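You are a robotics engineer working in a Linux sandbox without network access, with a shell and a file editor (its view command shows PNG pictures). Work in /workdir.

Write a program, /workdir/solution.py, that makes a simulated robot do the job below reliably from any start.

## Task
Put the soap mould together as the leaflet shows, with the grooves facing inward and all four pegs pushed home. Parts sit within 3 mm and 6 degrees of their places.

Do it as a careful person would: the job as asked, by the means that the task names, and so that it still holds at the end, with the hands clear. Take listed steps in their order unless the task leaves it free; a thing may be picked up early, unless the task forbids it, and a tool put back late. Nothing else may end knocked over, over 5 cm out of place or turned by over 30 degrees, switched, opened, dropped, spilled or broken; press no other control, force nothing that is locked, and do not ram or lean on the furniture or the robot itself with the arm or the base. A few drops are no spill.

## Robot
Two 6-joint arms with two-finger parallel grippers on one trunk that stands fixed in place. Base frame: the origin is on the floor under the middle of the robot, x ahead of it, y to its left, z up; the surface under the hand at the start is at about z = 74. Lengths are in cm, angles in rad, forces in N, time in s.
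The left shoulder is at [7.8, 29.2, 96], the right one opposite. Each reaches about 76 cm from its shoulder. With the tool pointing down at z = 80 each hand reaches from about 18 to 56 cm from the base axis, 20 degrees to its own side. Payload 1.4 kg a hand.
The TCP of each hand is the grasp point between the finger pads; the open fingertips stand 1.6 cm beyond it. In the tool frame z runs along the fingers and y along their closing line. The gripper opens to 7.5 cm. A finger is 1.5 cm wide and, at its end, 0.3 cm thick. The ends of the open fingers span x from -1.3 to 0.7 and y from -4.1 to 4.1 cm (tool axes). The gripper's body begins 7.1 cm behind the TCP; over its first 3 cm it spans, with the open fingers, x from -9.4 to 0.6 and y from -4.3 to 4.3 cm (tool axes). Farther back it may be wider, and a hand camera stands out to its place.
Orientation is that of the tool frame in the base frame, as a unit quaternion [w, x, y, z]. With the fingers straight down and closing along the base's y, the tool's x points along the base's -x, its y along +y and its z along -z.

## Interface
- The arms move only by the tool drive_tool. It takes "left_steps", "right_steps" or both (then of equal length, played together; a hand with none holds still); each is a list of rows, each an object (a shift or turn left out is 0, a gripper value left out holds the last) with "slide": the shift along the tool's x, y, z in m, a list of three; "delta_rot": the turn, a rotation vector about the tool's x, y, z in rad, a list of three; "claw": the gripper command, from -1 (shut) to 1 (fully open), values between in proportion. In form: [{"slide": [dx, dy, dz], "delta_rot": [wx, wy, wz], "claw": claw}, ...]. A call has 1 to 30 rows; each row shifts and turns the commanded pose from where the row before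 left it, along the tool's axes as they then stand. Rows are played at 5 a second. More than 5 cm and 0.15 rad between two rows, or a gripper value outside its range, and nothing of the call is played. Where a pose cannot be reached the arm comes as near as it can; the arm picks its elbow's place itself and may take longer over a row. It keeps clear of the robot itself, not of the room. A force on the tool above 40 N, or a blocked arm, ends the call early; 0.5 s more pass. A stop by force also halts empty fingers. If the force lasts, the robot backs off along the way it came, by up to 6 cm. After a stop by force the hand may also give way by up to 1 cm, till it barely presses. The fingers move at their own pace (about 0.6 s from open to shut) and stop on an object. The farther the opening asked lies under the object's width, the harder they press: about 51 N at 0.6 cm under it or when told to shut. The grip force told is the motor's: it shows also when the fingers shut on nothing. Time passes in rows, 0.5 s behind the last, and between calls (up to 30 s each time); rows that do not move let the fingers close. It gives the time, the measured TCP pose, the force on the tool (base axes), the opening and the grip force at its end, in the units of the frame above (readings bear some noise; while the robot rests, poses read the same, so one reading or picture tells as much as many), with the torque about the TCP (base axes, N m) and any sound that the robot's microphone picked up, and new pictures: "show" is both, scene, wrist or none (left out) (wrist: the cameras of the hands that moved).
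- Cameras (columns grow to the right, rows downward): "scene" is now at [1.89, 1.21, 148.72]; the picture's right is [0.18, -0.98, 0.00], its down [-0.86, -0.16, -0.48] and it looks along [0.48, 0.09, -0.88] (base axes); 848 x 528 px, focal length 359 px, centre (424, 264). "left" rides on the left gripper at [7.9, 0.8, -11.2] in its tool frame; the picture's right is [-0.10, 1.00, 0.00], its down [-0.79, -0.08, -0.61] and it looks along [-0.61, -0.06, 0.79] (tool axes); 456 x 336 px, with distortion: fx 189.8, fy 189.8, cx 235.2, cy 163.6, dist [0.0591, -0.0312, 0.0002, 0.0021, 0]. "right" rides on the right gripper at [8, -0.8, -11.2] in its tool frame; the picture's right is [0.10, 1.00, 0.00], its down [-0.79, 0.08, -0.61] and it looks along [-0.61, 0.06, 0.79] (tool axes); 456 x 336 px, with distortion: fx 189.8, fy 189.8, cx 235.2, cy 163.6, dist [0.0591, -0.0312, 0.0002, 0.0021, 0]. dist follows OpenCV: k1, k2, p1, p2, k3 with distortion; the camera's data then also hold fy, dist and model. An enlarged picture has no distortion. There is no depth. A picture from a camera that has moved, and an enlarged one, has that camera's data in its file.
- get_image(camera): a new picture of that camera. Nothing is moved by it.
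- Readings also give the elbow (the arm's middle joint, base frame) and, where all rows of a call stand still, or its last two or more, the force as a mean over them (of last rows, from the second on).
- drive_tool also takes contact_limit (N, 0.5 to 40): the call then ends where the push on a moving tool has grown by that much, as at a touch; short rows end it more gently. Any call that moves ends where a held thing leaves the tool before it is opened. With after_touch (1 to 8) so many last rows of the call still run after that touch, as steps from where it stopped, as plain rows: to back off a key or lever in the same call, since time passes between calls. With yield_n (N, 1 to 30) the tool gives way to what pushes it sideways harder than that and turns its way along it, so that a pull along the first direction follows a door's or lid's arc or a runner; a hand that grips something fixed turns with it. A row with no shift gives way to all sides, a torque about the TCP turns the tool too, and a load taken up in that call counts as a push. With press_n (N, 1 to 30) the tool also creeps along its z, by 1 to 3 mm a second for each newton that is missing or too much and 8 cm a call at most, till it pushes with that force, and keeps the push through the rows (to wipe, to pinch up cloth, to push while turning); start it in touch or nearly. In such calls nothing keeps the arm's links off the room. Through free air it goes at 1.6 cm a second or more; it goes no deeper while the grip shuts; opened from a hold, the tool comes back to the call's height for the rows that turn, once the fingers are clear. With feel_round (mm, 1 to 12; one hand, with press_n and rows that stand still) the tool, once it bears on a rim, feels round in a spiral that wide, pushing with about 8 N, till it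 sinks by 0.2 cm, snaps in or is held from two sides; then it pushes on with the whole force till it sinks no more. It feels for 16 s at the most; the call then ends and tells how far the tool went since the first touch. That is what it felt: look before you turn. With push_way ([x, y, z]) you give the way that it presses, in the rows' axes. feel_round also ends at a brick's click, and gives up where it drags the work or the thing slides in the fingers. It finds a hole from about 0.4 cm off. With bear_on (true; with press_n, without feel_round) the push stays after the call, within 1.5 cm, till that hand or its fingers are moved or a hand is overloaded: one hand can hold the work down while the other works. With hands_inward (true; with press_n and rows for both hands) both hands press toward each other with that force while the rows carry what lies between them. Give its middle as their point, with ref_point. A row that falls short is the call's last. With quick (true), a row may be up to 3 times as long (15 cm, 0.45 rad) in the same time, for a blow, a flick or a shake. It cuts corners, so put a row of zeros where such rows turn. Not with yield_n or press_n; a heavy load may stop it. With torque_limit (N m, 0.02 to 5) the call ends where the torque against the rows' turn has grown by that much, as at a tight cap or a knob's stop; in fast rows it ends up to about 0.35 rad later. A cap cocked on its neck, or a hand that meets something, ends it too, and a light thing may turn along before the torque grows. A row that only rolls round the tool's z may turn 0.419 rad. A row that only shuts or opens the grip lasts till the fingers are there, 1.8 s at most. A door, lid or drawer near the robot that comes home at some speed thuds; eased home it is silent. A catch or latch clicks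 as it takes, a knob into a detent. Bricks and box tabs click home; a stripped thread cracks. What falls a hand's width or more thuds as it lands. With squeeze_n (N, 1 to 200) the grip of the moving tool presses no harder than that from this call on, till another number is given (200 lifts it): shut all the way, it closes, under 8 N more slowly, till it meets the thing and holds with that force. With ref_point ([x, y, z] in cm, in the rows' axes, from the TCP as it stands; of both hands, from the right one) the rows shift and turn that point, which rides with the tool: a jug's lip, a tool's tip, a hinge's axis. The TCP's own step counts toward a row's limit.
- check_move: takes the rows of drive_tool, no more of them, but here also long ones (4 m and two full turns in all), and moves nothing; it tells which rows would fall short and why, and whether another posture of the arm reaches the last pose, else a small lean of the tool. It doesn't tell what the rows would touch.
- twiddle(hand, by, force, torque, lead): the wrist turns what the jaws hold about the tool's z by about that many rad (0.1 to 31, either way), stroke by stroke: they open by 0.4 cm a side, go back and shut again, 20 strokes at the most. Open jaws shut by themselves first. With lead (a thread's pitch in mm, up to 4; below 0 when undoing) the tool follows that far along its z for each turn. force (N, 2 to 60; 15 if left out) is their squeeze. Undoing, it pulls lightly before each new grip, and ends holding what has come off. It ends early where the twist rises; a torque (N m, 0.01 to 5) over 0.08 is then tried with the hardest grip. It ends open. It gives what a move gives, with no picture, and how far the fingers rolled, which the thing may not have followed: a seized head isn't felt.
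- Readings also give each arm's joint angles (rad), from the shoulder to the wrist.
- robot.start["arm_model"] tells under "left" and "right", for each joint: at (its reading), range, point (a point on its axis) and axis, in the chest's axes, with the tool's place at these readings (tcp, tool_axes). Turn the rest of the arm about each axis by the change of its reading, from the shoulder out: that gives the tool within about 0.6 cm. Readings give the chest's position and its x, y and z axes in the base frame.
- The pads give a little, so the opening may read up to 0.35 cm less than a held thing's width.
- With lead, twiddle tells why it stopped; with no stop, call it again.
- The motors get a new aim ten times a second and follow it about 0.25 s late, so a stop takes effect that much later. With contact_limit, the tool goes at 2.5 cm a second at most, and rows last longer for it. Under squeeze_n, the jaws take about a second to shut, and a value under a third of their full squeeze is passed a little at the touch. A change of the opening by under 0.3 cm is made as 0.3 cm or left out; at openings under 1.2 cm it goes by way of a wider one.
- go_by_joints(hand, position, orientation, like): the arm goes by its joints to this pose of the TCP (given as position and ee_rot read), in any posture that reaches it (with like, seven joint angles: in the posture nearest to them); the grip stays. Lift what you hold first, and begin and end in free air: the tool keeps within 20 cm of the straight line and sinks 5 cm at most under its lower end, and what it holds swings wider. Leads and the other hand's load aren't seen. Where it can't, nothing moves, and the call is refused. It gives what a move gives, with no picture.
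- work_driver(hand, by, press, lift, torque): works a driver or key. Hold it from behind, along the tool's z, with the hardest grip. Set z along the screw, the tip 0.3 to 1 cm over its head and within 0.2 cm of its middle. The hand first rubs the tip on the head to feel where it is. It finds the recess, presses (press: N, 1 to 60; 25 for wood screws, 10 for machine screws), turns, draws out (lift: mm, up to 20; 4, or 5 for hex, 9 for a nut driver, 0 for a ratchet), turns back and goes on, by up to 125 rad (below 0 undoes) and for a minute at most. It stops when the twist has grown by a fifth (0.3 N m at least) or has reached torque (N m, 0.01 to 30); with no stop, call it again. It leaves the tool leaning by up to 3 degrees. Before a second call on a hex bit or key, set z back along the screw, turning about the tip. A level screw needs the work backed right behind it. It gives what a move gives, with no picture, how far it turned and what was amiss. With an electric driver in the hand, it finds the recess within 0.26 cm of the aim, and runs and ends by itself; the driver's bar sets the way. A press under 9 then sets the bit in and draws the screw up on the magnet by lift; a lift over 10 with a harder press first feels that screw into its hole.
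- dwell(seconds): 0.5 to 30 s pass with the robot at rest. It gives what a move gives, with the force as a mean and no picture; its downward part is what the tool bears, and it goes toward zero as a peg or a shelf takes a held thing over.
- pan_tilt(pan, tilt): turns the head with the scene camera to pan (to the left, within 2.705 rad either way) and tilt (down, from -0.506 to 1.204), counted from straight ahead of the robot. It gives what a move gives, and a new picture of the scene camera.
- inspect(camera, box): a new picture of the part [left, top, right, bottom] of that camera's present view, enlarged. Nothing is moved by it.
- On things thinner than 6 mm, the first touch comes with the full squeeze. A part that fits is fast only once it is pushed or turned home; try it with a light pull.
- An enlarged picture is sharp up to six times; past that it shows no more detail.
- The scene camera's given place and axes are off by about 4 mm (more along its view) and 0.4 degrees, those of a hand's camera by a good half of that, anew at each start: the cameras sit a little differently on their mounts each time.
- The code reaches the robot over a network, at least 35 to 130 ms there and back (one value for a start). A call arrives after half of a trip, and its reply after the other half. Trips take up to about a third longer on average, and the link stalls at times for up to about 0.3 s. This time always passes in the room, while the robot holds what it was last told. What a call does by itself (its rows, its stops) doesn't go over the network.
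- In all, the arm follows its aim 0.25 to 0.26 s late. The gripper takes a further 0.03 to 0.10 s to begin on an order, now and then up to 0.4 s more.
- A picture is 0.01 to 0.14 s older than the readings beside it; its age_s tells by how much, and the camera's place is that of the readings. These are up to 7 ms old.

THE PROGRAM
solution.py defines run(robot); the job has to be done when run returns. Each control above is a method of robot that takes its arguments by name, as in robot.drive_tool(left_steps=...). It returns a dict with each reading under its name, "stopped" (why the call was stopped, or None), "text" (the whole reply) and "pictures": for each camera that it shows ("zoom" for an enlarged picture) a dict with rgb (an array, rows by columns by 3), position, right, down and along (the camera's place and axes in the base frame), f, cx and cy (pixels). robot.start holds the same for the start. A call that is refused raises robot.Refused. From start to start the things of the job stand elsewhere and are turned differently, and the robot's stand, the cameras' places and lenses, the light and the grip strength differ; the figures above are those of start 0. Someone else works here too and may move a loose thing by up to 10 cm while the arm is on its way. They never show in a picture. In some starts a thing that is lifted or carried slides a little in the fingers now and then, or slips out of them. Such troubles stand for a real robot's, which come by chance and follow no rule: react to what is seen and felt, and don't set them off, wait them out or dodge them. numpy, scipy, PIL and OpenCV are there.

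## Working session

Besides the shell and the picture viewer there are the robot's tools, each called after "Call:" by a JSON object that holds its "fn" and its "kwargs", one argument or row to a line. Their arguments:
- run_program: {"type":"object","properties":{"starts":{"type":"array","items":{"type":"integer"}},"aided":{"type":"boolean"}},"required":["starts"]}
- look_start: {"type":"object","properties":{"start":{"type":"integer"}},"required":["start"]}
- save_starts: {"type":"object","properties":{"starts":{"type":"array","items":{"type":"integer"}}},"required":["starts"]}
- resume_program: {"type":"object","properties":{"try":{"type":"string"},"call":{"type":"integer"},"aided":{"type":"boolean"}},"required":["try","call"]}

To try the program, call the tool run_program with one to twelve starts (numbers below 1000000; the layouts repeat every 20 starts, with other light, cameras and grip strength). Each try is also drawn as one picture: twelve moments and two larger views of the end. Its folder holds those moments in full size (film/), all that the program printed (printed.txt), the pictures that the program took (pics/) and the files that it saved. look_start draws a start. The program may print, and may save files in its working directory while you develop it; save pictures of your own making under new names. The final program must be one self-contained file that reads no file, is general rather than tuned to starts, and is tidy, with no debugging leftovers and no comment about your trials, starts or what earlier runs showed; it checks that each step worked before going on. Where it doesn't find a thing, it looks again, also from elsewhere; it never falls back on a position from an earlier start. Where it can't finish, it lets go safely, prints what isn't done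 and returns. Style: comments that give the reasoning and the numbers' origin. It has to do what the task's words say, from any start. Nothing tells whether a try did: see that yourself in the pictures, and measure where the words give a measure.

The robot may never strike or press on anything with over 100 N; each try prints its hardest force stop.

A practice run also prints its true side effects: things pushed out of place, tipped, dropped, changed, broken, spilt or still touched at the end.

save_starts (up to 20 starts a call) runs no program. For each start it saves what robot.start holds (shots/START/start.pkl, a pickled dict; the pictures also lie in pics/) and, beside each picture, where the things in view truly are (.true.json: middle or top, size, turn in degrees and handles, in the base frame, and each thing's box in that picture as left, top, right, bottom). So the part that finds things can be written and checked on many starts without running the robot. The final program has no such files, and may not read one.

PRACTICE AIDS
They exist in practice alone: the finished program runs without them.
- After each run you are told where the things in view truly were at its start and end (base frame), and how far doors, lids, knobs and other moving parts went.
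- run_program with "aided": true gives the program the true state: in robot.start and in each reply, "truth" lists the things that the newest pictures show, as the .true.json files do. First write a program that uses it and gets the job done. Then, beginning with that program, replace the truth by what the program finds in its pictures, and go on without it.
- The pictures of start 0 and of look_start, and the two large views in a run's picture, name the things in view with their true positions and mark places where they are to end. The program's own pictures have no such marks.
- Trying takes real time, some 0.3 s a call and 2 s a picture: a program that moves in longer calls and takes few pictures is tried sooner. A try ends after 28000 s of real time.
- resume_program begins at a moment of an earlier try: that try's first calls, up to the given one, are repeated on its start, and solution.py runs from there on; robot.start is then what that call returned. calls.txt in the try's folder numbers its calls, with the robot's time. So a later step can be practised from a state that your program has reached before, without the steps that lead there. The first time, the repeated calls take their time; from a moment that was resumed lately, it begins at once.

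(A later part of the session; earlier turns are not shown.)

```bash
cd /workdir && cat src/g_world.py
```

```text
# ---------------------------------------------------------------------------
# What is known of the table: the parts, the seats that can take them, and the
# looks that keep this up to date. The head stays still, so its camera is the
# reference for all places.
# ---------------------------------------------------------------------------

def doubt_of(cm, deg):
    """Spreads along and about a frame's own axes; each argument is one number or three."""
    return np.r_[np.broadcast_to(cm, 3), np.broadcast_to(deg, 3) * DEG]


def flat_doubt(cm, deg):
    """Spreads of a thing that stands on a level face."""
    return doubt_of([cm, cm, 0.001], [0.01, 0.01, deg])


class Part(Node):
    def __init__(self, kind, number=None):
        super().__init__(kind if number is None else f"{kind} {number}", np.eye(4), SHAPES[kind])
        self.kind, self.seat, self.found = kind, None, False

    @property
    def turns(self):
        """Turns about the upright axis that leave the part as it was."""
        return {"end board": [0.0], "side board": [0.0], "peg": np.arange(24) * 15 * DEG}.get(self.kind, [0.0, np.pi])


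class Seat:
    """A place for one kind of part. Drawn out along `way` by `depth`, the part is just clear of it."""

    def __init__(self, name, kind, parent, local, depth=0.0, way=UP, holders=()):
        self.name, self.kind, self.parent, self.local = name, kind, parent, local
        self.depth, self.way, self.holders, self.part = depth, np.array(way, float), holders, None

    @property
    def nominal(self):
        return self.local if self.parent is None else self.parent.pose @ self.local

    @property
    def pose(self):
        """The nominal pose, following the boards that hold the part wherever their play has put them."""
        T = self.nominal
        holders = [seat for seat in self.holders if seat.part is not None]
        if not holders:
            return T
        x = np.array([apply(inv(T), seat.nominal[:3, 3])[0] * (len(holders) > 1) for seat in holders])
        shifts = np.array([apply(inv(T) @ seat.part.pose @ inv(seat.nominal) @ T, [at, 0, 3]) - [at, 0, 3]
                           for seat, at in zip(holders, x)])
        return T @ pose(shifts.mean(0) * [1, 1, 0], rot_z(shifts[:, 1] @ x / (x @ x + 1e-9)))

    def take(self, part):
        part.ride_on(self.parent)
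        self.part, part.seat = part, self

    def release(self):
        self.part.ride_on(None)
        self.part.seat = None
        self.part = None


def mould_seats(base):
    """The seats of the mould, step by step as on the leaflet."""
    def seat(kind, x, y, z, quarters, depth, holders=(), way=UP):
        return Seat(f"{kind} at ({x:.0f}, {y:.0f})", kind, base, pose([x, y, z], rot_z(quarters * np.pi / 2)),
                    depth, way, holders)

    floor = BASE_TOP - POCKET_DEPTH
    ends = [seat("end board", s * END_X, 0, floor, s, POCKET_DEPTH) for s in BOTH]
    sides = [seat("side board", 0, s * SIDE_Y, BASE_TOP, 1 + s, 3.6, ends, way=[0, -1, 0]) for s in BOTH]
    pegs = [seat("peg", s * END_X, t * PEG_Y, BASE_TOP, 1 + t, TENON_TOP - POCKET_DEPTH, [end])
            for s, end in zip(BOTH, ends) for t in BOTH]
    longs = [seat("long divider", 0, y, BASE_TOP, 0, 5.0, ends) for y in LONG_Y]
    shorts = [seat("short divider", x, 0, BASE_TOP, 1, 5.0, sides) for x in SHORT_X]
    battens = [seat("batten", 0, s * DOWEL_Y, floor + 5.58, 0, 1.62, ends) for s in BOTH]
    return [ends, sides, pegs, longs, shorts, battens]


# The level faces by which each thing is looked for: length, width, height above the table, material, and where
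# the thing's own frame may lie relative to the face. Racks show best by the dividers in them.
CUES = {
    "base": [(33, 23, BASE_TOP, RED_WOOD, [pose()])],
    "long rack": [(24.6, 0.5, RACK_FLOOR + 5, WHITE, [pose([0, -y, 0]) for y in LONG_SLOTS])],
    "short rack": [(15.4, 0.5, RACK_FLOOR + 5, WHITE, [pose([0, -y, 0]) for y in SHORT_SLOTS])],
    "side board": [(31, 1.4, 5, BROWN_WOOD, [pose()])],
    "end board": [(22, 1.8, 4.8, PALE_WOOD, [pose()]), (14.8, 1.8, 5.58, PALE_WOOD, [pose()])],
    "batten": [(29, 2, 1.3, DARK_WOOD, [pose()])],
    "peg block": [(14, 3.6, BLOCK_TOP, RACK_WOOD, [pose(R=rot_z(np.pi / 2))])],
}
# Where the grooves of a board notch its top: places along it, distance from the middle, height.
NOTCHES = {"end board": (LONG_Y, 0.7, 5.58), "side board": (SHORT_X, 0.5, 5.0)}


def groove_sign(board, views):
    """Positive where the notches show on the side on which the board's pose has them, else negative."""
    places, y, z = NOTCHES[board.kind]
    marked = np.zeros(2)
    for view in views:
        for k, side in enumerate(BOTH):
            points = [[[x + along, side * y, z] for along in (-0.8, 0, 0.8)] for x in places]
            uv = view.pixels(apply(board.pose, points))[0]
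            if view.shows(uv).all():
                before, notch, after = np.moveaxis(tint_of(view.colours(uv)) * [1, 3, 2], 1, 0)
                marked[k] += np.minimum(*np.linalg.norm([notch - before, notch - after], axis=2)).mean()
    return (marked[1] - marked[0]) / (marked.sum() + 0.05)


class World:
    HEAD = 0.12, 1.0        # pan and tilt from which the whole table shows
    TILES = [(x, y, 77) for x in (35, 66) for y in (-32, 15, 62)]
    BORNE_OUT = 0.3         # a thing in its true place has a support of 0.4 to 0.7, one in a false place under 0.25

    def __init__(self, robot):
        self.robot = robot
        self.arms = [Arm(robot, side) for side in ("left", "right")]
        self.base = Part("base")
        self.stands = [Part(kind) for kind in ("long rack", "short rack", "peg block")]
        self.steps = mould_seats(self.base)
        self.parts = [Part(step[0].kind, k + 1) for step in self.steps for k in range(len(step))]
        self.slots = []
        for stand, kind, slots, floor, depth in zip(
                self.stands, ("long divider", "short divider", "peg"), (LONG_SLOTS, SHORT_SLOTS, SHORT_SLOTS),
                (RACK_FLOOR, RACK_FLOOR, BLOCK_FLOOR), (1.95, 1.95, BLOCK_TOP)):
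            for y, part in zip(slots, self.of_kind(kind)):
                self.slots.append(Seat(f"{stand.kind} at {y:.0f}", kind, stand, pose([0, y, floor]), depth - floor))
                part.pose = self.slots[-1].pose
                self.slots[-1].take(part)
        self.head = self.picture = self.table = self.map = None
        self.from_edge = self.from_other = np.full((1, 1), 99.0)
        self.levelled = False

    def of_kind(self, kind):
        return [part for part in self.parts if part.kind == kind]

    def group(self, thing):
        """A thing and all that rides on it."""
        return [other for other in [self.base] + self.stands + self.parts if thing in other.chain()]

    def things(self):
        """All parts and stands whose places are known."""
        return [thing for thing in [self.base] + self.stands + self.parts
                if thing.chain()[-1] in [arm.hand for arm in self.arms] or thing.chain()[-1].found]

    def bodies(self):
        return self.things() + [node for arm in self.arms for node in arm.body]

    # -- pictures -----------------------------------------------------------

    def turn_head(self):
        self.picture = self.robot.pan_tilt(pan=self.HEAD[0], tilt=self.HEAD[1])["pictures"]["scene"]
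        self.head = Node("head camera", camera_pose(self.picture))
        self.table = table_tint(self.picture["rgb"])

    def _enlarge(self, name, picture, camera, point, zoom):
        height, width = picture["rgb"].shape[:2]
        half = np.array([width, height]) / (2 * zoom)
        local = apply(inv(camera.pose), point)
        middle = local[:2] / max(local[2], 1) * picture["f"] + [picture["cx"], picture["cy"]]
        middle = np.clip(middle, half, [width, height] - half)
        box = np.r_[middle - half, middle + half].round().astype(int).tolist()
        return self.robot.inspect(camera=name, box=box)["pictures"]["zoom"]

    def head_view(self, point, f):
        """An enlarged picture from the head, centred on a point, with about this focal length."""
        picture = self._enlarge("scene", self.picture, self.head, point, min(f / self.picture["f"], 6))
        camera = Node("zoom", inv(camera_pose(self.picture)) @ camera_pose(picture), parent=self.head)
        table = table_tint(picture["rgb"])
        return View(picture, camera, self.table if table is None else table)

    def hand_view(self, arm, point=(0, 0, 0), zoom=1.0):
        picture = self._enlarge(arm.side, arm.picture, arm.camera, point, zoom)
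        camera = Node("zoom", inv(arm.reading @ arm.mount) @ camera_pose(picture), parent=arm.camera)
        table = table_tint(picture["rgb"]) if zoom == 1 else None
        arm.table = next(tint for tint in (table, arm.table, self.table) if tint is not None)
        return View(picture, camera, arm.table)

    # -- surveys ------------------------------------------------------------

    def fit_alone(self, thing, views, cm, deg, starts=1):
        """Fit a thing that stands on the table, with what rides on it. Returns its support."""
        group = self.group(thing)
        views = [view for view in views if view.shows(view.pixels(thing.pose[:3, 3])[0], 10)]
        if not views:
            return 0.0
        others = [other for other in self.bodies() if other not in group]
        # Until the head camera's place is refined, the table may seem a few millimetres too high or low.
        doubt = flat_doubt(cm, deg) if self.levelled else doubt_of([cm, cm, 0.3], [0.3, 0.3, deg])
        fit = Fit(views, group, group + others, {thing: doubt}, starts, rounds=3, spacing=7)
        support, count = fit.support()
        return support * min(count / 30, 1)

    def overlaps(self, thing):
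        """Whether a thing in its present pose would be inside another one."""
        core = apply(thing.pose, thing.shape.bounds.mean(0) + np.outer(np.linspace(-0.3, 0.3, 7), [1, 0, 0])
                     * np.ptp(thing.shape.bounds, axis=0))
        return any(other.shape.gap(apply(inv(other.pose), core)).min() < 0.2
                   for other in self.things() if thing not in other.chain())

    def search(self, thing):
        """Look for a thing all over the table, among the places that no other thing takes up."""
        best, best_pose = 0.0, thing.pose
        for *face, frames in CUES[thing.kind]:
            tried = 0
            for place in self.map.rectangles(*face):
                if best > 1.5 * self.BORNE_OUT or tried > 5:
                    break
                for frame in frames:
                    thing.pose = place @ frame
                    if not self.overlaps(thing):
                        tried += 1 / len(frames)
                        support = self.fit_alone(thing, self.map.views, 0.6, 1.5, starts=12)
                        if support > best and not self.overlaps(thing):
                            best, best_pose = support, thing.pose
        thing.pose, thing.found = best_pose, best > self.BORNE_OUT
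        if thing.kind in NOTCHES and groove_sign(thing, self.map.views) < 0:
            thing.pose = thing.pose @ pose(R=rot_z(np.pi))
        return best

    def loose(self):
        """The things that stand on the table by themselves, the large ones first."""
        things = [thing for thing in [self.base] + self.stands + self.parts if thing.parent is None]
        return sorted(things, key=lambda thing: list(CUES).index(thing.kind))

    def survey(self):
        """Find everything. The arms must be out of the way."""
        self.map = TableMap([self.head_view(point, 1100) for point in self.TILES])
        self.levelled = False
        scores = {thing.name: self.search(thing) for thing in self.loose()}
        # Everything stands on the table, which fixes the camera's height and lean.
        found = [thing for thing in self.loose() if thing.found]
        eye = self.head.pose[:3, 3]
        for thing in found:
            p = thing.pose[:3, 3]
            thing.pose = pose(eye + (p - eye) * (TABLE_Z - eye[2]) / (p[2] - eye[2]), rot_z(yaw_of(thing.pose)))
        doubts = {thing: flat_doubt(0.5, 1) for thing in found}
        fit = Fit(self.map.views, self.things(), self.bodies(), {self.head: doubt_of(0.4, 0.4), **doubts}, rounds=5)
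        self.map.layers.clear()
        self.levelled = True
        self.chart()
        return scores, fit

    def chart(self):
        """Chart the table top in cells of 1 cm: how far each is from its edge and from things that are no parts."""
        step = self.map.PX
        xy = self.map.xy[::step, ::step]
        green = cv2.blur(self.map.likeness(0, TABLE), (step, step))[::step, ::step] > 0.3
        green &= self.map.tints(0)[::step, ::step].any(-1)
        green = cv2.morphologyEx(green.astype(np.uint8), cv2.MORPH_OPEN, np.ones((3, 3)))
        _, labels, sizes, _ = cv2.connectedComponentsWithStats(green)
        top = np.zeros_like(green)
        cv2.fillConvexPoly(top, cv2.convexHull(np.argwhere((sizes[:, -1] > 150)[labels] & (green > 0))[:, ::-1]), 1)
        eye = self.head.pose[:3, 3]
        rays = unit(np.dstack([xy, np.full(xy.shape[:2], TABLE_Z)]).reshape(-1, 3) - eye)
        known = (look_along(eye, rays, self.bodies())[1] != TABLE).reshape(green.shape).astype(np.uint8)
        other = top & (1 - cv2.dilate(green | known, np.ones((3, 3))))
        other = cv2.dilate(cv2.morphologyEx(other, cv2.MORPH_OPEN, np.ones((2, 2))), np.ones((3, 3)))
        self.from_edge, self.from_other = (cv2.distanceTransform(free, cv2.DIST_L2, 5) for free in (top, 1 - other))

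    def charted(self, chart, points):
        cell = np.clip((points[..., :2] - TableMap.LOW).round().astype(int), 0, np.array(chart.shape) - 1)
        return chart[cell[..., 0], cell[..., 1]]
```

```bash
cd /workdir && cat src/h_plan.py src/i_hands.py
```

```text
# ---------------------------------------------------------------------------
# Planning: which arm takes a part with which grip, and where the part is set
# down on the way if no one grip serves at both ends.
# ---------------------------------------------------------------------------

class Grip:
    """The hand's pose in a part's frame. `point` of the part comes to lie at `pad` of the tool."""

    ROOM = 0.7      # between an open finger and the part

    def __init__(self, point, heading, pitch, width, cost, pad=(-0.3, 0, 0.6), rough=False):
        R = downward(heading, pitch * DEG)
        self.pose = pose(point - R @ pad, R)
        self.width, self.opening, self.rough = width, width + 2 * self.ROOM, rough
        self.name = f"at {point[0]:.0f}, heading {heading / DEG:.0f}, pitch {pitch}"
        # At a pitch of 10 degrees the wrist is right above the fingertips, and a push bends it least.
        self.cost = cost + ((pitch - 10) / 25) ** 2


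def backed_off(T, share=1.0):
    """Where an open hand waits before it takes the pose T: its tips are then a centimetre above the part."""
    return shifted(T, share * (UP * 1.2 - T[..., :3, 2] * 2.0))


@functools.lru_cache
def grips_for(kind):
    pitches = range(-20, 46, 5)
    if kind == "peg":
        return [Grip([0, 0, 6.5], 0, pitch, 1.6, 0) for pitch in range(0, 51, 5)]
    (_, _, _), (_, half, top) = SHAPES[kind].bounds
    top, span = {"end board": (5.58, 4), "short divider": (5, 1.2), "long divider": (5, 6)}.get(kind, (top, 10))
    grips = []
    for heading in [0, np.pi] if kind in NOTCHES else [0]:
        for x, pitch in itertools.product(np.linspace(-span, span, 5 if span < 5 else 11), pitches):
            # A batten is so low that the lowest corner of the fingertips has to stay 0.25 cm above its underside.
            lowest = np.cos(pitch * DEG) + max(0.97 * np.sin(pitch * DEG), -0.09 * np.sin(pitch * DEG))
            grips.append(Grip([x, 0, max(top - 0.9, lowest + 0.25)], heading, pitch, 2 * half, (x / 4) ** 2))
    if kind == "end board":
        # A dowel can be taken from any side, and so at full stretch. That is only to bring the board nearer.
        for s, heading, pitch in itertools.product(BOTH, np.arange(0, 360, 15) * DEG, (30, 40, 45, 50)):
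            grips.append(Grip([s * DOWEL_Y, 0, 6.45], heading, pitch, 0.84, 6, pad=(0.1, 0, 1.15), rough=True))
    return grips


class Obstacles:
    """Things that a hand or its load must keep clear of."""

    def __init__(self, world, without=()):
        self.world = world
        self.things = [(inv(thing.pose), thing.shape) for thing in world.things() if thing not in without]
        self.points = np.vstack([apply(np.linalg.inv(T), shape.points) for T, shape in self.things])

    def gap(self, points):
        """Least distance of the points from the things and the table."""
        least = points[:, 2].min() - TABLE_Z
        for T, shape in self.things:
            own = apply(T, points)
            near = own[((own > shape.bounds[0] - 2) & (own < shape.bounds[1] + 2)).all(1)]
            least = shape.gap(near).min(initial=least)
        return least

    def room_for_hand(self, T, opening):
        """Clearance of a hand, the space between its fingers included. The rough palm needs 0.5 cm more."""
        own = apply(inv(T), self.points)
        own = own[(abs(own[:, 1]) < 7) & (own[:, 2] < 3) & (abs(own[:, 0]) < 12)]
        folded = np.c_[own[:, 0], np.maximum(abs(own[:, 1]) - opening / 2, 0.14), own[:, 2]]
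        tips = FINGERS[1].vertices + [0, opening / 2, 0]
        tips, palm = apply(T, np.vstack([tips, tips * [1, -1, 1]])), apply(T, PALM.vertices)
        outline = np.vstack([tips, palm])
        from_other = self.world.charted(self.world.from_other, outline[outline[:, 2] < TABLE_Z + 20]).min(initial=9)
        return min(FINGERS[1].gap(folded).min(initial=9), PALM.gap(own[own[:, 2] < -3]).min(initial=9) - 0.5,
                   self.gap(tips), self.gap(palm) - 0.5, from_other - 0.5)

    def room_for_part(self, T, shape):
        own = apply(inv(T), self.points)
        near = own[((own > shape.bounds[0] - 2) & (own < shape.bounds[1] + 2)).all(1)]
        return min(shape.gap(near).min(initial=9), self.gap(apply(T, shape.vertices)))


def spare_seats(world, part):
    """Free places where a part stands safely for a while."""
    if part.kind not in CUES:
        # Dividers and pegs only stand in a slot or a hole.
        return [seat for seat in world.slots + sum(world.steps, []) if seat.kind == part.kind and seat.part is None]
    low, high = part.shape.bounds
    line = np.outer(np.linspace(low[0], high[0], 15), [1, 0, 0])
    others = np.vstack([apply(thing.pose, thing.shape.points) for thing in world.things()
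                        if thing not in (part, world.base)])
    tree, to_base, seats = cKDTree(others[:, :2]), inv(world.base.pose), []
    for x, y, yaw in itertools.product(range(24, 62, 3), range(-45, 66, 3), np.arange(0, 360, 30) * DEG):
        T = pose([x, y, TABLE_Z], rot_z(yaw))
        points = apply(T, line)
        on_base = abs(apply(to_base, points))[:, :2]
        if part.kind == "end board" and (on_base[2:-2] < [END_X - 2.5, 10]).all():
            T[2, 3] += BASE_TOP
        elif (on_base < [16.5 + 2.5, 11.5 + 2.5]).all(1).any() or world.charted(world.from_edge, points).min() < 2.5:
            continue
        if world.charted(world.from_other, points).min() > 4 and tree.query(points[:, :2])[0].min() > 3:
            seats.append(Seat(f"a free place at ({x}, {y})", part.kind, None, T))
    return seats


Hop = collections.namedtuple("Hop", "part arm grip start seat turn cost")


class Planner:
    """Finds the cheapest way for a part into a seat. Costs stand for awkwardness: grips off the middle, a leaning
    hand, joints near their ends, and every setting down."""

    HOP_COST = 4.0

    def __init__(self, world, part, goal, margin=0.4, held=None):
        self.world, self.part, self.margin = world, part, margin
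        self.obstacles = Obstacles(world, [part])
        self.holds = [held] if held else [(arm, grip) for arm in world.arms for grip in grips_for(part.kind)]
        here = part.seat or Seat("its place", part.kind, None, part.pose)
        self.seats, self.costs, self.checked = [], np.zeros((0, len(part.turns), len(self.holds))), set()
        self._add([here, goal])

    def _add(self, seats):
        turns = np.array([pose(R=rot_z(turn)) for turn in self.part.turns])
        places = np.array([seat.pose for seat in seats])
        drawn = np.array([T[:3, :3] @ seat.way * (seat.depth + 0.6) for T, seat in zip(places, seats)])
        costs = np.zeros((len(seats), len(turns), len(self.holds)))
        for k, (arm, grip) in enumerate(self.holds):
            hands = places[:, None] @ turns @ grip.pose
            margin = np.min([joint_margin(arm.joints_for(T))
                             for T in (hands, shifted(hands, drawn[:, None]), backed_off(hands))], axis=0)
            costs[..., k] = np.where(margin > 0.03, (np.maximum(0.35 - margin, 0) / 0.17) ** 2 + grip.cost / 2, np.inf)
            if grip.rough:
                costs[[seat.depth > 0 for seat in seats], :, k] = np.inf
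        self.seats, self.costs = self.seats + seats, np.concatenate([self.costs, costs])

    def _clear(self, seat, turn, hold):
        grip, seat = self.holds[hold][1], self.seats[seat]
        T = seat.pose @ pose(R=rot_z(self.part.turns[turn])) @ grip.pose
        if PALM.gap(apply(inv(grip.pose), self.part.shape.points)).min() < 0.8:
            return False
        # Heights are known better than places, so the hand is tried a little higher than it goes.
        return all(self.obstacles.room_for_hand(at, grip.opening) > self.margin
                   for at in (shifted(T, UP * (self.margin - 0.1)), backed_off(T, 0.5), backed_off(T)))

    def _cheapest(self):
        """Cost and stops (seat, turn, hold) of the cheapest route from the first seat to the second."""
        turn, cost = self.costs.argmin(1), self.costs.min(1)
        reached = np.where(np.arange(len(cost)) == 0, 0.0, np.inf)
        routes, best = [[]] * len(cost), (np.inf, [])
        for _ in range(3):
            taken = reached[:, None] + cost
            source = taken.argmin(0)
            brought = taken.min(0) + cost + self.HOP_COST
            hold, reached = brought.argmin(1), brought.min(1)
            routes = [routes[source[h]] + [(source[h], turn[source[h], h], h), (s, turn[s, h], h)]
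                      for s, h in enumerate(hold)]
            best = min(best, (reached[1], routes[1]), key=lambda found: found[0])
        return best

    def _solve(self):
        while True:
            total, stops = self._cheapest()
            if total == np.inf:
                return total, []
            blocked = [stop for stop in stops if stop not in self.checked and not self._clear(*stop)]
            if not blocked:
                return total, stops
            self.checked.update(set(stops) - set(blocked))
            self.costs[tuple(np.transpose(blocked))] = np.inf

    def route(self, relays=True):
        """The hops of the best route, each with the cost of the whole; none if there is no way."""
        total, stops = self._solve()
        if relays and total > 2.5 * self.HOP_COST:
            spare = [seat for seat in spare_seats(self.world, self.part) if seat is not self.seats[1]]
            if spare:
                self._add(spare)
                total, stops = self._solve()
        return [Hop(self.part, *self.holds[hold], self.part.turns[first], self.seats[seat], self.part.turns[last], total)
                for (_, first, hold), (seat, last, _) in zip(stops[::2], stops[1::2])]
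# ---------------------------------------------------------------------------
# Handling: travelling, taking a part, and bringing it into a seat by sight.
# ---------------------------------------------------------------------------

class Handling:
    SAFE_Z = TABLE_Z + 11.2     # the pegs of the finished mould end 9.2 cm above the table
    PARKED = np.array([1.35, 0.1, 1.7, 1.3, 0, 0])      # swung outward, out of the head camera's view

    def __init__(self, world):
        self.world, self.parked = world, set()

    # -- travelling ---------------------------------------------------------

    @staticmethod
    def outline(arm):
        """Corners of the hand and its load, in the hand's frame."""
        nodes = [arm.hand] + arm.fingers + [arm.load] * (arm.load is not None)
        return np.vstack([apply(inv(arm.hand.pose) @ node.pose, node.shape.vertices) for node in nodes])

    def raised(self, arm, T, outline):
        """T lifted straight up to the safe height, or as far as the arm reaches."""
        rises = np.linspace(max(self.SAFE_Z - apply(T, outline)[:, 2].min(), 0), 0, 25)
        poses = shifted(np.tile(T, (len(rises), 1, 1)), np.outer(rises, UP))
        reachable = joint_margin(joints_for(arm.side, arm.reading_for(poses))) > -0.02
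        if not reachable.any():
            raise Trouble("a pose is out of reach")
        return poses[reachable.argmax()]

    def travel(self, arm, goal, opening=None):
        """Go up, swing over everything on the table, and come down to the goal."""
        for other in self.world.arms:
            if other is not arm and other not in self.parked:
                self.park(other)
        self._swing(arm, goal, opening)
        self.parked.discard(arm)

    def park(self, arm):
        if arm not in self.parked:
            self._swing(arm, arm.truly(tool_pose(arm.side, self.PARKED * [arm.sign, 1, 1, 1, 1, 1])), None)
            self.parked.add(arm)

    def _swing(self, arm, goal, opening):
        outline, world = self.outline(arm), self.world
        ends = [arm.reading_for(self.raised(arm, T, outline)) for T in (arm.hand.pose, goal)]
        first, last = (joints_for(arm.side, T) for T in ends)

        def between(share, lift, fold):
            # Turning the shoulder lifts the hand even at full stretch; bending the elbow draws it in.
            return first + (last - first) * share + np.array([0, -lift, 0, 0, 0, 0]) \
                + fold * np.sin(np.pi * share) * np.array([0, -0.55, 1, -0.45, 0, 0])

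        def clear(lift, fold):
            points = np.array([apply(arm.truly(tool_pose(arm.side, between(share, lift, fold))), outline)
                               for share in np.linspace(0, 1, 13)])
            low = points[2:-2][points[2:-2, :, 2] < TABLE_Z + 30]
            return points[..., 2].min() > self.SAFE_Z - 0.4, world.charted(world.from_other, low).min(initial=9) > 0

        for fold in (0, 0.35, 0.7):
            lift = next((lift for lift in np.arange(0, 0.4, 0.025) if clear(lift, fold)[0]), 0.4)
            if clear(lift, fold)[1]:
                break
        arm.aim = arm.reading
        poses = arm.straight(arm.aim, ends[0], 2.5)
        if lift:
            poses += arm.swung(first, between(0, lift, fold))
        poses += arm.spaced(lambda share: tool_pose(arm.side, between(share, lift, fold)))
        if lift:
            poses += arm.swung(between(1, lift, fold), last)
        poses += arm.straight(ends[1], arm.reading_for(goal), 2.0)
        self.check(arm, arm.play(poses + poses[-1:], opening))

    @staticmethod
    def check(arm, stopped):
        if stopped:
            raise Trouble(f"the {arm.side} arm stopped: {stopped}")
        if arm.load is not None and arm.gap < arm.grip.width - 0.42:
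            raise Trouble(f"the {arm.load.name} is no longer in the {arm.side} hand")

    # -- looking ------------------------------------------------------------

    def look(self, arm, middle, doubts, close_ups=(), head_f=1300):
        """Measure the hand, and the frames in doubts, with the hand's camera and the head's."""
        world = self.world
        views = [world.hand_view(arm)]
        views += [world.hand_view(arm, point, 2.2) for point in close_ups
                  if views[0].shows(views[0].pixels(point)[0], -15)]
        views.append(world.head_view(middle, head_f))
        near = [thing for thing in world.things() if thing.shape.gap(apply(inv(thing.pose), [middle]))[0] < 18]
        starts = 40 if arm.unseen > 15 else 10
        fit = Fit(views, near, world.bodies(), {arm.hand: arm.doubt(), **doubts}, starts, rounds=4)
        arm.seen()
        return fit

    def get_acquainted(self, arm):
        """First look over the base: where the camera truly sits on the hand, and how far off the readings are."""
        world = self.world
        root = ARM_ROOT[arm.side]
        toward = world.base.pose[:3, 3] + [0, arm.sign * 12, 0] - root
        out = unit(toward * [1, 1, 0])
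        place = root * [1, 1, 0] + out * min(toward @ out, 42) + UP * (self.SAFE_Z + 3)
        self.travel(arm, pose(place, downward(np.arctan2(-out[1], -out[0]), 10 * DEG)), FULL_OPENING)
        view = world.hand_view(arm, apply(arm.hand.pose, [0, 0, 0]), 2.2)
        fit = Fit([view], arm.fingers, arm.fingers, {arm.camera: doubt_of(0.2, 0.15)}, starts=20, rounds=4)
        return fit, self.look(arm, place * [1, 1, 0] + UP * TABLE_Z, {})

    # -- taking -------------------------------------------------------------

    def look_at_loose(self, arm, part):
        """Measure the hand against a part that is not held, and make sure that the part is there."""
        root = part.chain()[-1]
        doubts = {root: flat_doubt(0.12, 0.6)}
        if part is not root:
            doubts[part] = doubt_of([0.1, 0.06, 0.02], [2, 0.3, 0.4] if part.kind != "peg" else [1, 1, 0.01])
        fit = self.look(arm, apply(part.pose, part.shape.bounds.mean(0)), doubts)
        if fit.support(part)[0] < 0.25:
            raise Trouble(f"the {part.name} is not where it was seen")
        return fit

    def take(self, hop):
        arm, part, grip = hop.arm, hop.part, hop.grip

        def goal():
            return part.pose @ pose(R=rot_z(hop.start)) @ grip.pose

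        first_sight = UP * 1.0
        self.travel(arm, shifted(backed_off(goal()), first_sight), grip.opening)
        for _ in range(4):
            self.look_at_loose(arm, part)
            off = own_step(backed_off(goal()), arm.hand.pose)
            if abs(off[1]) < 0.3 and np.linalg.norm(off[:3]) < 1.4 and np.linalg.norm(off[3:]) < 2 * DEG:
                break
            self.check(arm, arm.move(backed_off(goal())))
        for _ in range(3):
            self.check(arm, arm.move(goal(), row_cm=1.0))
            self.look_at_loose(arm, part)
            off = own_step(goal(), arm.hand.pose)
            if np.linalg.norm(off[:3]) < 0.2 and np.linalg.norm(off[3:]) < 1 * DEG:
                break
        arm.set_opening(0)
        if abs(arm.gap - grip.width + 0.1) > 0.35:
            raise Trouble(f"the fingers closed to {arm.gap:.1f} cm on the {part.name}")
        seat = part.seat
        if seat is not None:
            seat.release()
        # The pads centre the part and turn it parallel to themselves.
        part.ride_on(arm.hand)
        part.local = inv(grip.pose @ pose(off[:3] * [1, 0, 1], rot_y(off[4])))
        arm.load, arm.grip = part, grip
        rise = 0.8 + (seat.depth if seat is not None else 0)
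        self.check(arm, arm.move(shifted(arm.hand.pose, UP * rise), row_cm=0.8))

    # -- placing ------------------------------------------------------------

    def look_at_load(self, arm, seat, target, slid=0.1):
        """Measure the load against the seat. Returns the load's offset from the target, in the target's axes."""
        part = arm.load
        doubts = {part: doubt_of([slid, 0.04, slid], [0.5, 8 * slid, 0.4])}
        if part.kind == "peg" or arm.grip.rough:
            doubts = {part: doubt_of(slid, 10 * slid)}
        if seat.parent is not None:
            doubts[seat.parent] = flat_doubt(0.12, 0.4)
        for holder in seat.holders:
            holder.part.pose = holder.nominal
            doubts[holder.part] = flat_doubt(0.06, 0.2)
        reach = 0.9 * part.shape.bounds[1, 0]
        ends = [apply(part.pose, [s * reach, 0, 1]) for s in (BOTH if reach > 1 else [0])]
        fit = self.look(arm, apply(part.pose, [0, 0, 1]), doubts, ends, head_f=60000 / (2 * reach + 14))
        if fit.support(part)[0] < 0.2:
            raise Trouble(f"the {part.name} does not show in the hand")
        return own_step(target(), part.pose)

    def carry_to(self, arm, T, **options):
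        """Move so that the load takes the pose T."""
        return arm.move(T @ inv(arm.load.local), **options)

    def put(self, hop):
        arm, part, seat = hop.arm, hop.part, hop.seat
        turn = pose(R=rot_z(hop.turn))

        def at(out):
            return seat.pose @ pose(seat.way * out) @ turn

        way = turn[:3, :3].T @ seat.way
        reach = part.shape.bounds[1, 0] if part.kind != "end board" else 7.4

        def misfit(off):
            """The worst offset across the way in, at the two ends of the part."""
            ends = off[:3] + np.cross(off[3:], [[-reach, 0, 0], [reach, 0, 0]])
            return abs(ends - np.outer(ends @ way, way)).max()

        above = UP * (1.8 if seat.way[2] else 0.0)
        start = shifted(at(seat.depth + 0.5 * (seat.way[2] == 0)), UP * (1.8 if seat.way[2] else 2.5))
        if part.kind == "peg" and seat.holders:
            start = shifted(at(seat.depth), UP * 3)
        self.travel(arm, start @ inv(part.local))
        self.look_at_load(arm, seat, lambda: at(seat.depth), slid=0.25)
        for attempt in range(8):
            for _ in range(5):
                self.check(arm, self.carry_to(arm, at(seat.depth + 0.3), row_cm=1.0))
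                off = self.look_at_load(arm, seat, lambda: at(seat.depth + 0.3))
                log("hover", off, misfit(off))
                if misfit(off) < (0.06 if seat.depth else 0.4) and np.linalg.norm(off[3:]) < 1 * DEG:
                    break
            if not seat.depth:
                break
            hover = arm.reading
            self.check(arm, self.carry_to(arm, at(seat.depth - 0.35), row_cm=0.3))
            off = self.look_at_load(arm, seat, lambda: at(seat.depth - 0.35))
            behind = (off[:3] + np.cross(off[3:], [[-reach, 0, 0], [reach, 0, 0]])) @ way
            log("tried", off, misfit(off), behind, arm.force)
            if behind.max() < 0.2:
                break
            self.check(arm, arm.play(arm.straight(arm.aim, hover, 0.4)))
        else:
            raise Trouble(f"the {part.name} does not go into its seat")
        for _ in range(4):
            stopped = self.carry_to(arm, at(-0.1), row_cm=0.4, contact_limit=12)
            off = self.look_at_load(arm, seat, lambda: at(0))
            log("home", off, stopped, arm.force)
            if off[:3] @ way < 0.15:
                break
        self.let_go(arm, seat, at(0))

    def let_go(self, arm, seat, T):
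        part, grip = arm.load, arm.grip
        arm.set_opening(grip.opening)
        arm.load = None
        part.ride_on(None)
        part.pose = T
        if seat.parent is not None:
            seat.take(part)
        self.check(arm, arm.move(backed_off(arm.hand.pose), row_cm=1.0))
```

```bash
cd /workdir && cat solution.py dev/build.py dev/hooks.py dev/lib.py dev/viz.py dev/plan0.py dev/data.py dev/fake.py; cat runs/010_start0/solution.py | tail -40; ls runs runs/010_start0 | head -80
```

```text
exec(open('/workdir/dev/lib.py').read(),globals())
def run(robot):
    W=World(robot); H=Handling(W); a=W.arms[0]; out=[]; rng=np.random.default_rng(0)
    def go(T):
        rows=[]
        for P in T:
            st=own_step(a.aim,P); rows.append({'slide':(st[:3]/100).tolist(),'delta_rot':st[3:].tolist()}); a.aim=P
        r=robot.drive_tool(left_steps=rows); a.note(r); return r
    for P0 in (pose([45,15,92],downward(np.pi,.17)),pose([33,12,92],downward(np.pi/2+.1,.17))):
        go(a.straight(a.aim,P0)); out.append(('start',a.aim,a.reading))
        for i in range(50):
            d=np.r_[rng.normal(size=3)*rng.choice([.04,.12,.3]),rng.normal(size=3)*.002]-.3*step_between(P0,a.aim)
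            go([nudged(a.aim,d)]); out.append(('step',a.aim,a.reading))
            if i%5==0: a.note(robot.dwell(seconds=1.0)); out.append(('dwell',a.aim,a.reading))
        for i in range(12):
            n=[1,2,4][i//4]; go([shifted(P0,UP*.5)]); out.append(('up',a.aim,a.reading)); go([shifted(P0,UP*.5*(1-(j+1)/n)) for j in range(n)]); out.append(('down',a.aim,a.reading))
    pickle.dump(out,open('data.pkl','wb'))
    go(a.straight(a.aim,pose([47,41,86],downward(np.pi,-.2))))
    P=a.straight(a.aim,pose([47,41,99],downward(np.pi,-.2)),2); print([joints_for('left',T).round(2).tolist() for T in P])
    r=go(P+P[::-1]); print(r['stopped'],r['text'][:900],list(r))
import glob,re,sys
def source(final):
    s='\n\n'.join(open(f).read().rstrip('\n')+'\n' for f in sorted(glob.glob('/workdir/src/[a-z]_*.py')))
    if final: s=''.join(l for l in s.splitlines(True) if not l.lstrip().startswith('log('))
    return s
if __name__=='__main__':
    if sys.argv[1:]==['final']: open('/workdir/solution.py','w').write(source(True))
    else:
        open('/workdir/dev/prog.py','w').write(source(False)+'\n'+open('/workdir/dev/viz.py').read().split('def campose')[0])
        open('/workdir/solution.py','w').write("import sys; sys.path.insert(0,'/workdir/dev')\nimport prog\nexec(compile(open('/workdir/dev/hooks.py').read(),'hooks','exec'),prog.__dict__)\nRESUME=%r\ndef run(robot): prog.dev_run(robot,RESUME)\n"%(sys.argv[1] if sys.argv[1:] else None))
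# dev only: logging and picture saving, wrapped round the program's classes
import time as _time, pickle as _pickle
_T0=_time.time(); _LOG=open('log.txt','w'); _N=[0]
def _f(x):
    if isinstance(x,np.ndarray):
        if x.shape==(6,): return '['+' '.join(f'{v:5.2f}' for v in x[:3])+' |'+' '.join(f'{v:5.1f}' for v in x[3:]/DEG)+']'
        return '['+' '.join(f'{v:.2f}' for v in x.ravel())+']'
    if isinstance(x,(float,np.floating)): return f'{x:.2f}'
    return str(x)
def log(*a):
    print(f'{_time.time()-_T0:4.0f}',*map(_f,a),file=_LOG,flush=True)
_look=Handling.look
def _look2(self,arm,middle,doubts,*a,**k):
    before={n:n.local for n in [arm.hand]+list(doubts)}; un=arm.unseen; t0=_time.time()
    fit=_look(self,arm,middle,doubts,*a,**k); _N[0]+=1
    first=next(iter(doubts),None)
    log(f'   look {_N[0]} {arm.side[0]} un {un:.0f} sup',' '.join(f'{fit.support(view=v)[0]:.2f}' for v in fit.views),'hand',own_step(before[arm.hand],arm.hand.local),
        *([first.name,own_step(before[first],first.local),f'{fit.support(first)[0]:.2f}' if first in fit.parts else ''] if first else []))
    ims=[draw(m,1) for m in fit.marks]; H=max(i.shape[0] for i in ims); left=np.zeros((max(H,334*len(ims[:-1])),456,3),np.uint8)
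    for j,i in enumerate(ims[:-1]): left[334*j:334*j+i.shape[0],:i.shape[1]]=i
    right=np.zeros((left.shape[0],848,3),np.uint8); right[:ims[-1].shape[0],:ims[-1].shape[1]]=ims[-1]
    cv2.imwrite(f'look{_N[0]:03d}.jpg',np.hstack([left,right])[:,:,::-1],[1,88])
    return fit
Handling.look=_look2
_play=Arm.play
def _play2(self,poses,opening=None,**k):
    r0=self.reading; s=_play(self,poses,opening,**k)
    log(f'   move {self.side[0]} {len(poses)} rows',*([f'open {opening:.1f} gap {self.gap:.2f}'] if opening is not None else []),'asked',step_between(r0,poses[-1]),'lag',step_between(poses[-1],self.reading),'F',self.force.round(0).astype(int).tolist(),s or '')
    return s
Arm.play=_play2
import sys,pickle,time,glob,os
sys.path.insert(0,'/workdir/dev')
from mont import mont
for _f in sorted(glob.glob('/workdir/src/[a-z]_*.py')):
    exec(compile(open(_f).read(),_f,'exec'),globals())
exec(open('/workdir/dev/viz.py').read(),globals())
np.set_printoptions(precision=3,suppress=True,linewidth=170)
def draw(marks,scale=2):
    im=cv2.resize(marks.view.rgb,None,fx=scale,fy=scale,interpolation=cv2.INTER_CUBIC); s=marks.support()
    for uv,a,q in zip(marks.uv,marks.across,s):
        c=(uv+.5)*scale-.5; t=a[::-1]*[1,-1]*1.0*scale
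        cv2.line(im,tuple(((c-t)*16).astype(int)),tuple(((c+t)*16).astype(int)),(0,255,0) if q>.3 else (255,255,0) if q>.1 else (255,0,255),1,cv2.LINE_AA,4)
    return im
def campose(p): 
    R=np.c_[p['right'],p['down'],p['along']]; u,_,v=np.linalg.svd(R); return pose(p['position'],u@v)
from fake import *
def restored(k):
    R=Fake(k); W=World(R); park(W); W.turn_head(); d=pickle.load(open(f'/workdir/data/w{k}.pkl','rb'))
    for p in [W.base,W.head]+W.stands+W.parts: p.local=d[p.name]; p.found=True
    W.map=TableMap([W.head_view(p,1100) for p in W.TILES]); W.levelled=True; W.chart(); return W
if __name__=='__main__':
  for k in map(int,sys.argv[1:]):
    W=restored(k); t0=time.time(); s=f'{k:2d} base {W.base.pose[0,3]:.0f},{W.base.pose[1,3]:.0f}'
    for step in W.steps:
        s+=' |'
        for seat in sorted(step,key=lambda z:-z.pose[1,3] if z.kind in('end board','peg','short divider') else -z.pose[0,3]):
            free=[p for p in W.of_kind(seat.kind) if p.seat not in step]
            R=[r for r in (Planner(W,p,seat).route() for p in free) if r]
            if R:
                r=min(R,key=lambda r:r[0].cost); p=r[0].part; s+=' '+''.join(h.arm.side[0].upper()+('*' if h.grip.rough else '') for h in r)+f'{r[0].cost:.0f}'
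            else: p=free[0]; s+=' XX'
            if p.seat: p.seat.release()
            p.pose=seat.pose; seat.take(p)
    print(s,f'{time.time()-t0:.0f}s',flush=True)
from lib import *
def load(k): return pickle.load(open(f'/workdir/data/s{k}.pkl','rb'))
KIND={'soap mould base':('base',0,.9),'mould end board':('end board',90,3.6),'mould side board':('side board',180,2.5),'long divider':('long divider',0,2.5),'top batten':('batten',0,.65),'short divider':('short divider',90,2.5),'mould peg':('peg',0,3.7)}
def truths(tr):
    out=[]
    for t in tr:
        if t['name'] in KIND:
            k,dy,h=KIND[t['name']]; m=t['centre']; out.append((k,pose([m[0],m[1],m[2]-h],rot_z((t['yaw']+dy)*DEG))))
    return out
def views_of(k):
    D=load(k); S=dict(D)['scene']; cam=Node('head',campose(S)); V=[]
    base=table_tint(S['rgb'])
    for n,p in D:
        if n=='tile':
            t=table_tint(p['rgb']); V.append(View(p,Node('zoom',inv(cam.pose)@campose(p),None,cam),base if t is None else t))
    return cam,V,D
from data import *
class Fake:
    def __init__(s,k):
        s.D=load(k); s.start=pickle.load(open(f'/workdir/shots/{k}/start.pkl','rb')); s.tiles=[p for n,p in s.D if n=='tile']; s.i=0
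    def pan_tilt(s,**k): return {'pictures':{'scene':dict(s.D)['scene']}}
    def inspect(s,camera,box):
        s.i+=1; return {'pictures':{'zoom':s.tiles[(s.i-1)%6]}}
def park(W):
    for a in W.arms:
        q=np.array([a.sign*1.35,.1,1.7,1.3,0,0]); a.hand.local=tool_pose(a.side,q)
        for n,f in zip(a.links,arm_frames(a.side,q)): n.local=f
def surveyed(k):
    R=Fake(k); W=World(R); park(W); W.turn_head(); return W,W.survey()
if __name__=='__main__':
  for k in map(int,sys.argv[1:]):
    t0=time.time(); W,(sc,fit)=surveyed(k); tr=truths(dict(W.robot.D)['truth'])
    pairs=[(T,min(W.of_kind(n) or [W.base],key=lambda p:apart(p.pose,T)[0])) for n,T in tr]
    A=np.array([T[:2,3] for T,p in pairs]); B=np.array([p.pose[:2,3] for T,p in pairs]); a,b=A-A.mean(0),B-B.mean(0); th=np.arctan2((a[:,0]*b[:,1]-a[:,1]*b[:,0]).sum(),(a*b).sum())
    e=np.linalg.norm(a@rot_z(th)[:2,:2].T-b,axis=1); ye=[abs(min((wrap(yaw_of(p.pose)+t-yaw_of(T)-th) for t in p.turns),key=abs))/DEG*(p.kind!='peg') for T,p in pairs]
    print(k,' '.join(f'{v:.2f}' for v in sc.values()),'| shift',(B-A).mean(0).round(1),f'max {e.max():.2f} {pairs[e.argmax()][1].name} yaw {max(ye):.1f} {pairs[np.argmax(ye)][1].name} | min sup {min(fit.support(p)[0] for p in W.things()):.2f} {time.time()-t0:.0f}s',np.round([groove_sign(p,W.map.views) for p in W.parts[:4]],2),flush=True)
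    pickle.dump(({p.name:p.local for p in [W.base,W.head]+W.stands+W.parts}),open(f'/workdir/data/w{k}.pkl','wb'))
exec(open('/workdir/dev/lib.py').read(),globals())
exec(open('/workdir/dev/hooks.py').read(),globals())
def run(robot):
    W=World(robot); H=Handling(W)
    for a in W.arms: H.park(a)
    W.turn_head(); log(W.survey()[0])
    for a in W.arms:
        f,_=H.get_acquainted(a); log('mount',own_step(a.mount,a.camera.local),f.support(),'error',own_step(np.eye(4),a.error))
    for step in W.steps[:2]:
        for seat in sorted(step,key=lambda z:-z.pose[1,3] if z.kind in('end board','peg','short divider') else -z.pose[0,3]):
            free=[p for p in W.of_kind(seat.kind) if p.seat not in step]
            while seat.part is None:
                R=[r for r in (Planner(W,p,seat).route() for p in free) if r]
                hop=min(R,key=lambda r:r[0].cost)[0]; free=[hop.part]
                log('HOP',hop.part.name,hop.arm.side,hop.grip.name,'->',hop.seat.name,hop.cost)
                H.take(hop); H.put(hop)
    for a in W.arms: H.park(a)
runs:
002_start1
003_start0
004_start0
005_start0
006_start0
007_start0
008_start0
008_start1
008_start2
008_start3
008_start4
008_start5
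008_start6
008_start7
008_start8
008_start9
009_start10
009_start11
009_start12
009_start13
009_start14
009_start15
009_start16
009_start17
009_start18
009_start19
010_start0
011_start0

runs/010_start0:
calls.txt
film
film.png
log.txt
look001.jpg
look002.jpg
look003.jpg
look004.jpg
look005.jpg
look006.jpg
look007.jpg
look008.jpg
look009.jpg
look010.jpg
look011.jpg
look012.jpg
look013.jpg
look014.jpg
look015.jpg
look016.jpg
look017.jpg
look018.jpg
look019.jpg
look020.jpg
look021.jpg
look022.jpg
look023.jpg
look024.jpg
look025.jpg
look026.jpg
look027.jpg
look028.jpg
look029.jpg
look030.jpg
look031.jpg
look032.jpg
look033.jpg
look034.jpg
look035.jpg
look036.jpg
look037.jpg
look038.jpg
look039.jpg
look040.jpg
look041.jpg
look042.jpg
look043.jpg
look044.jpg
look045.jpg
```

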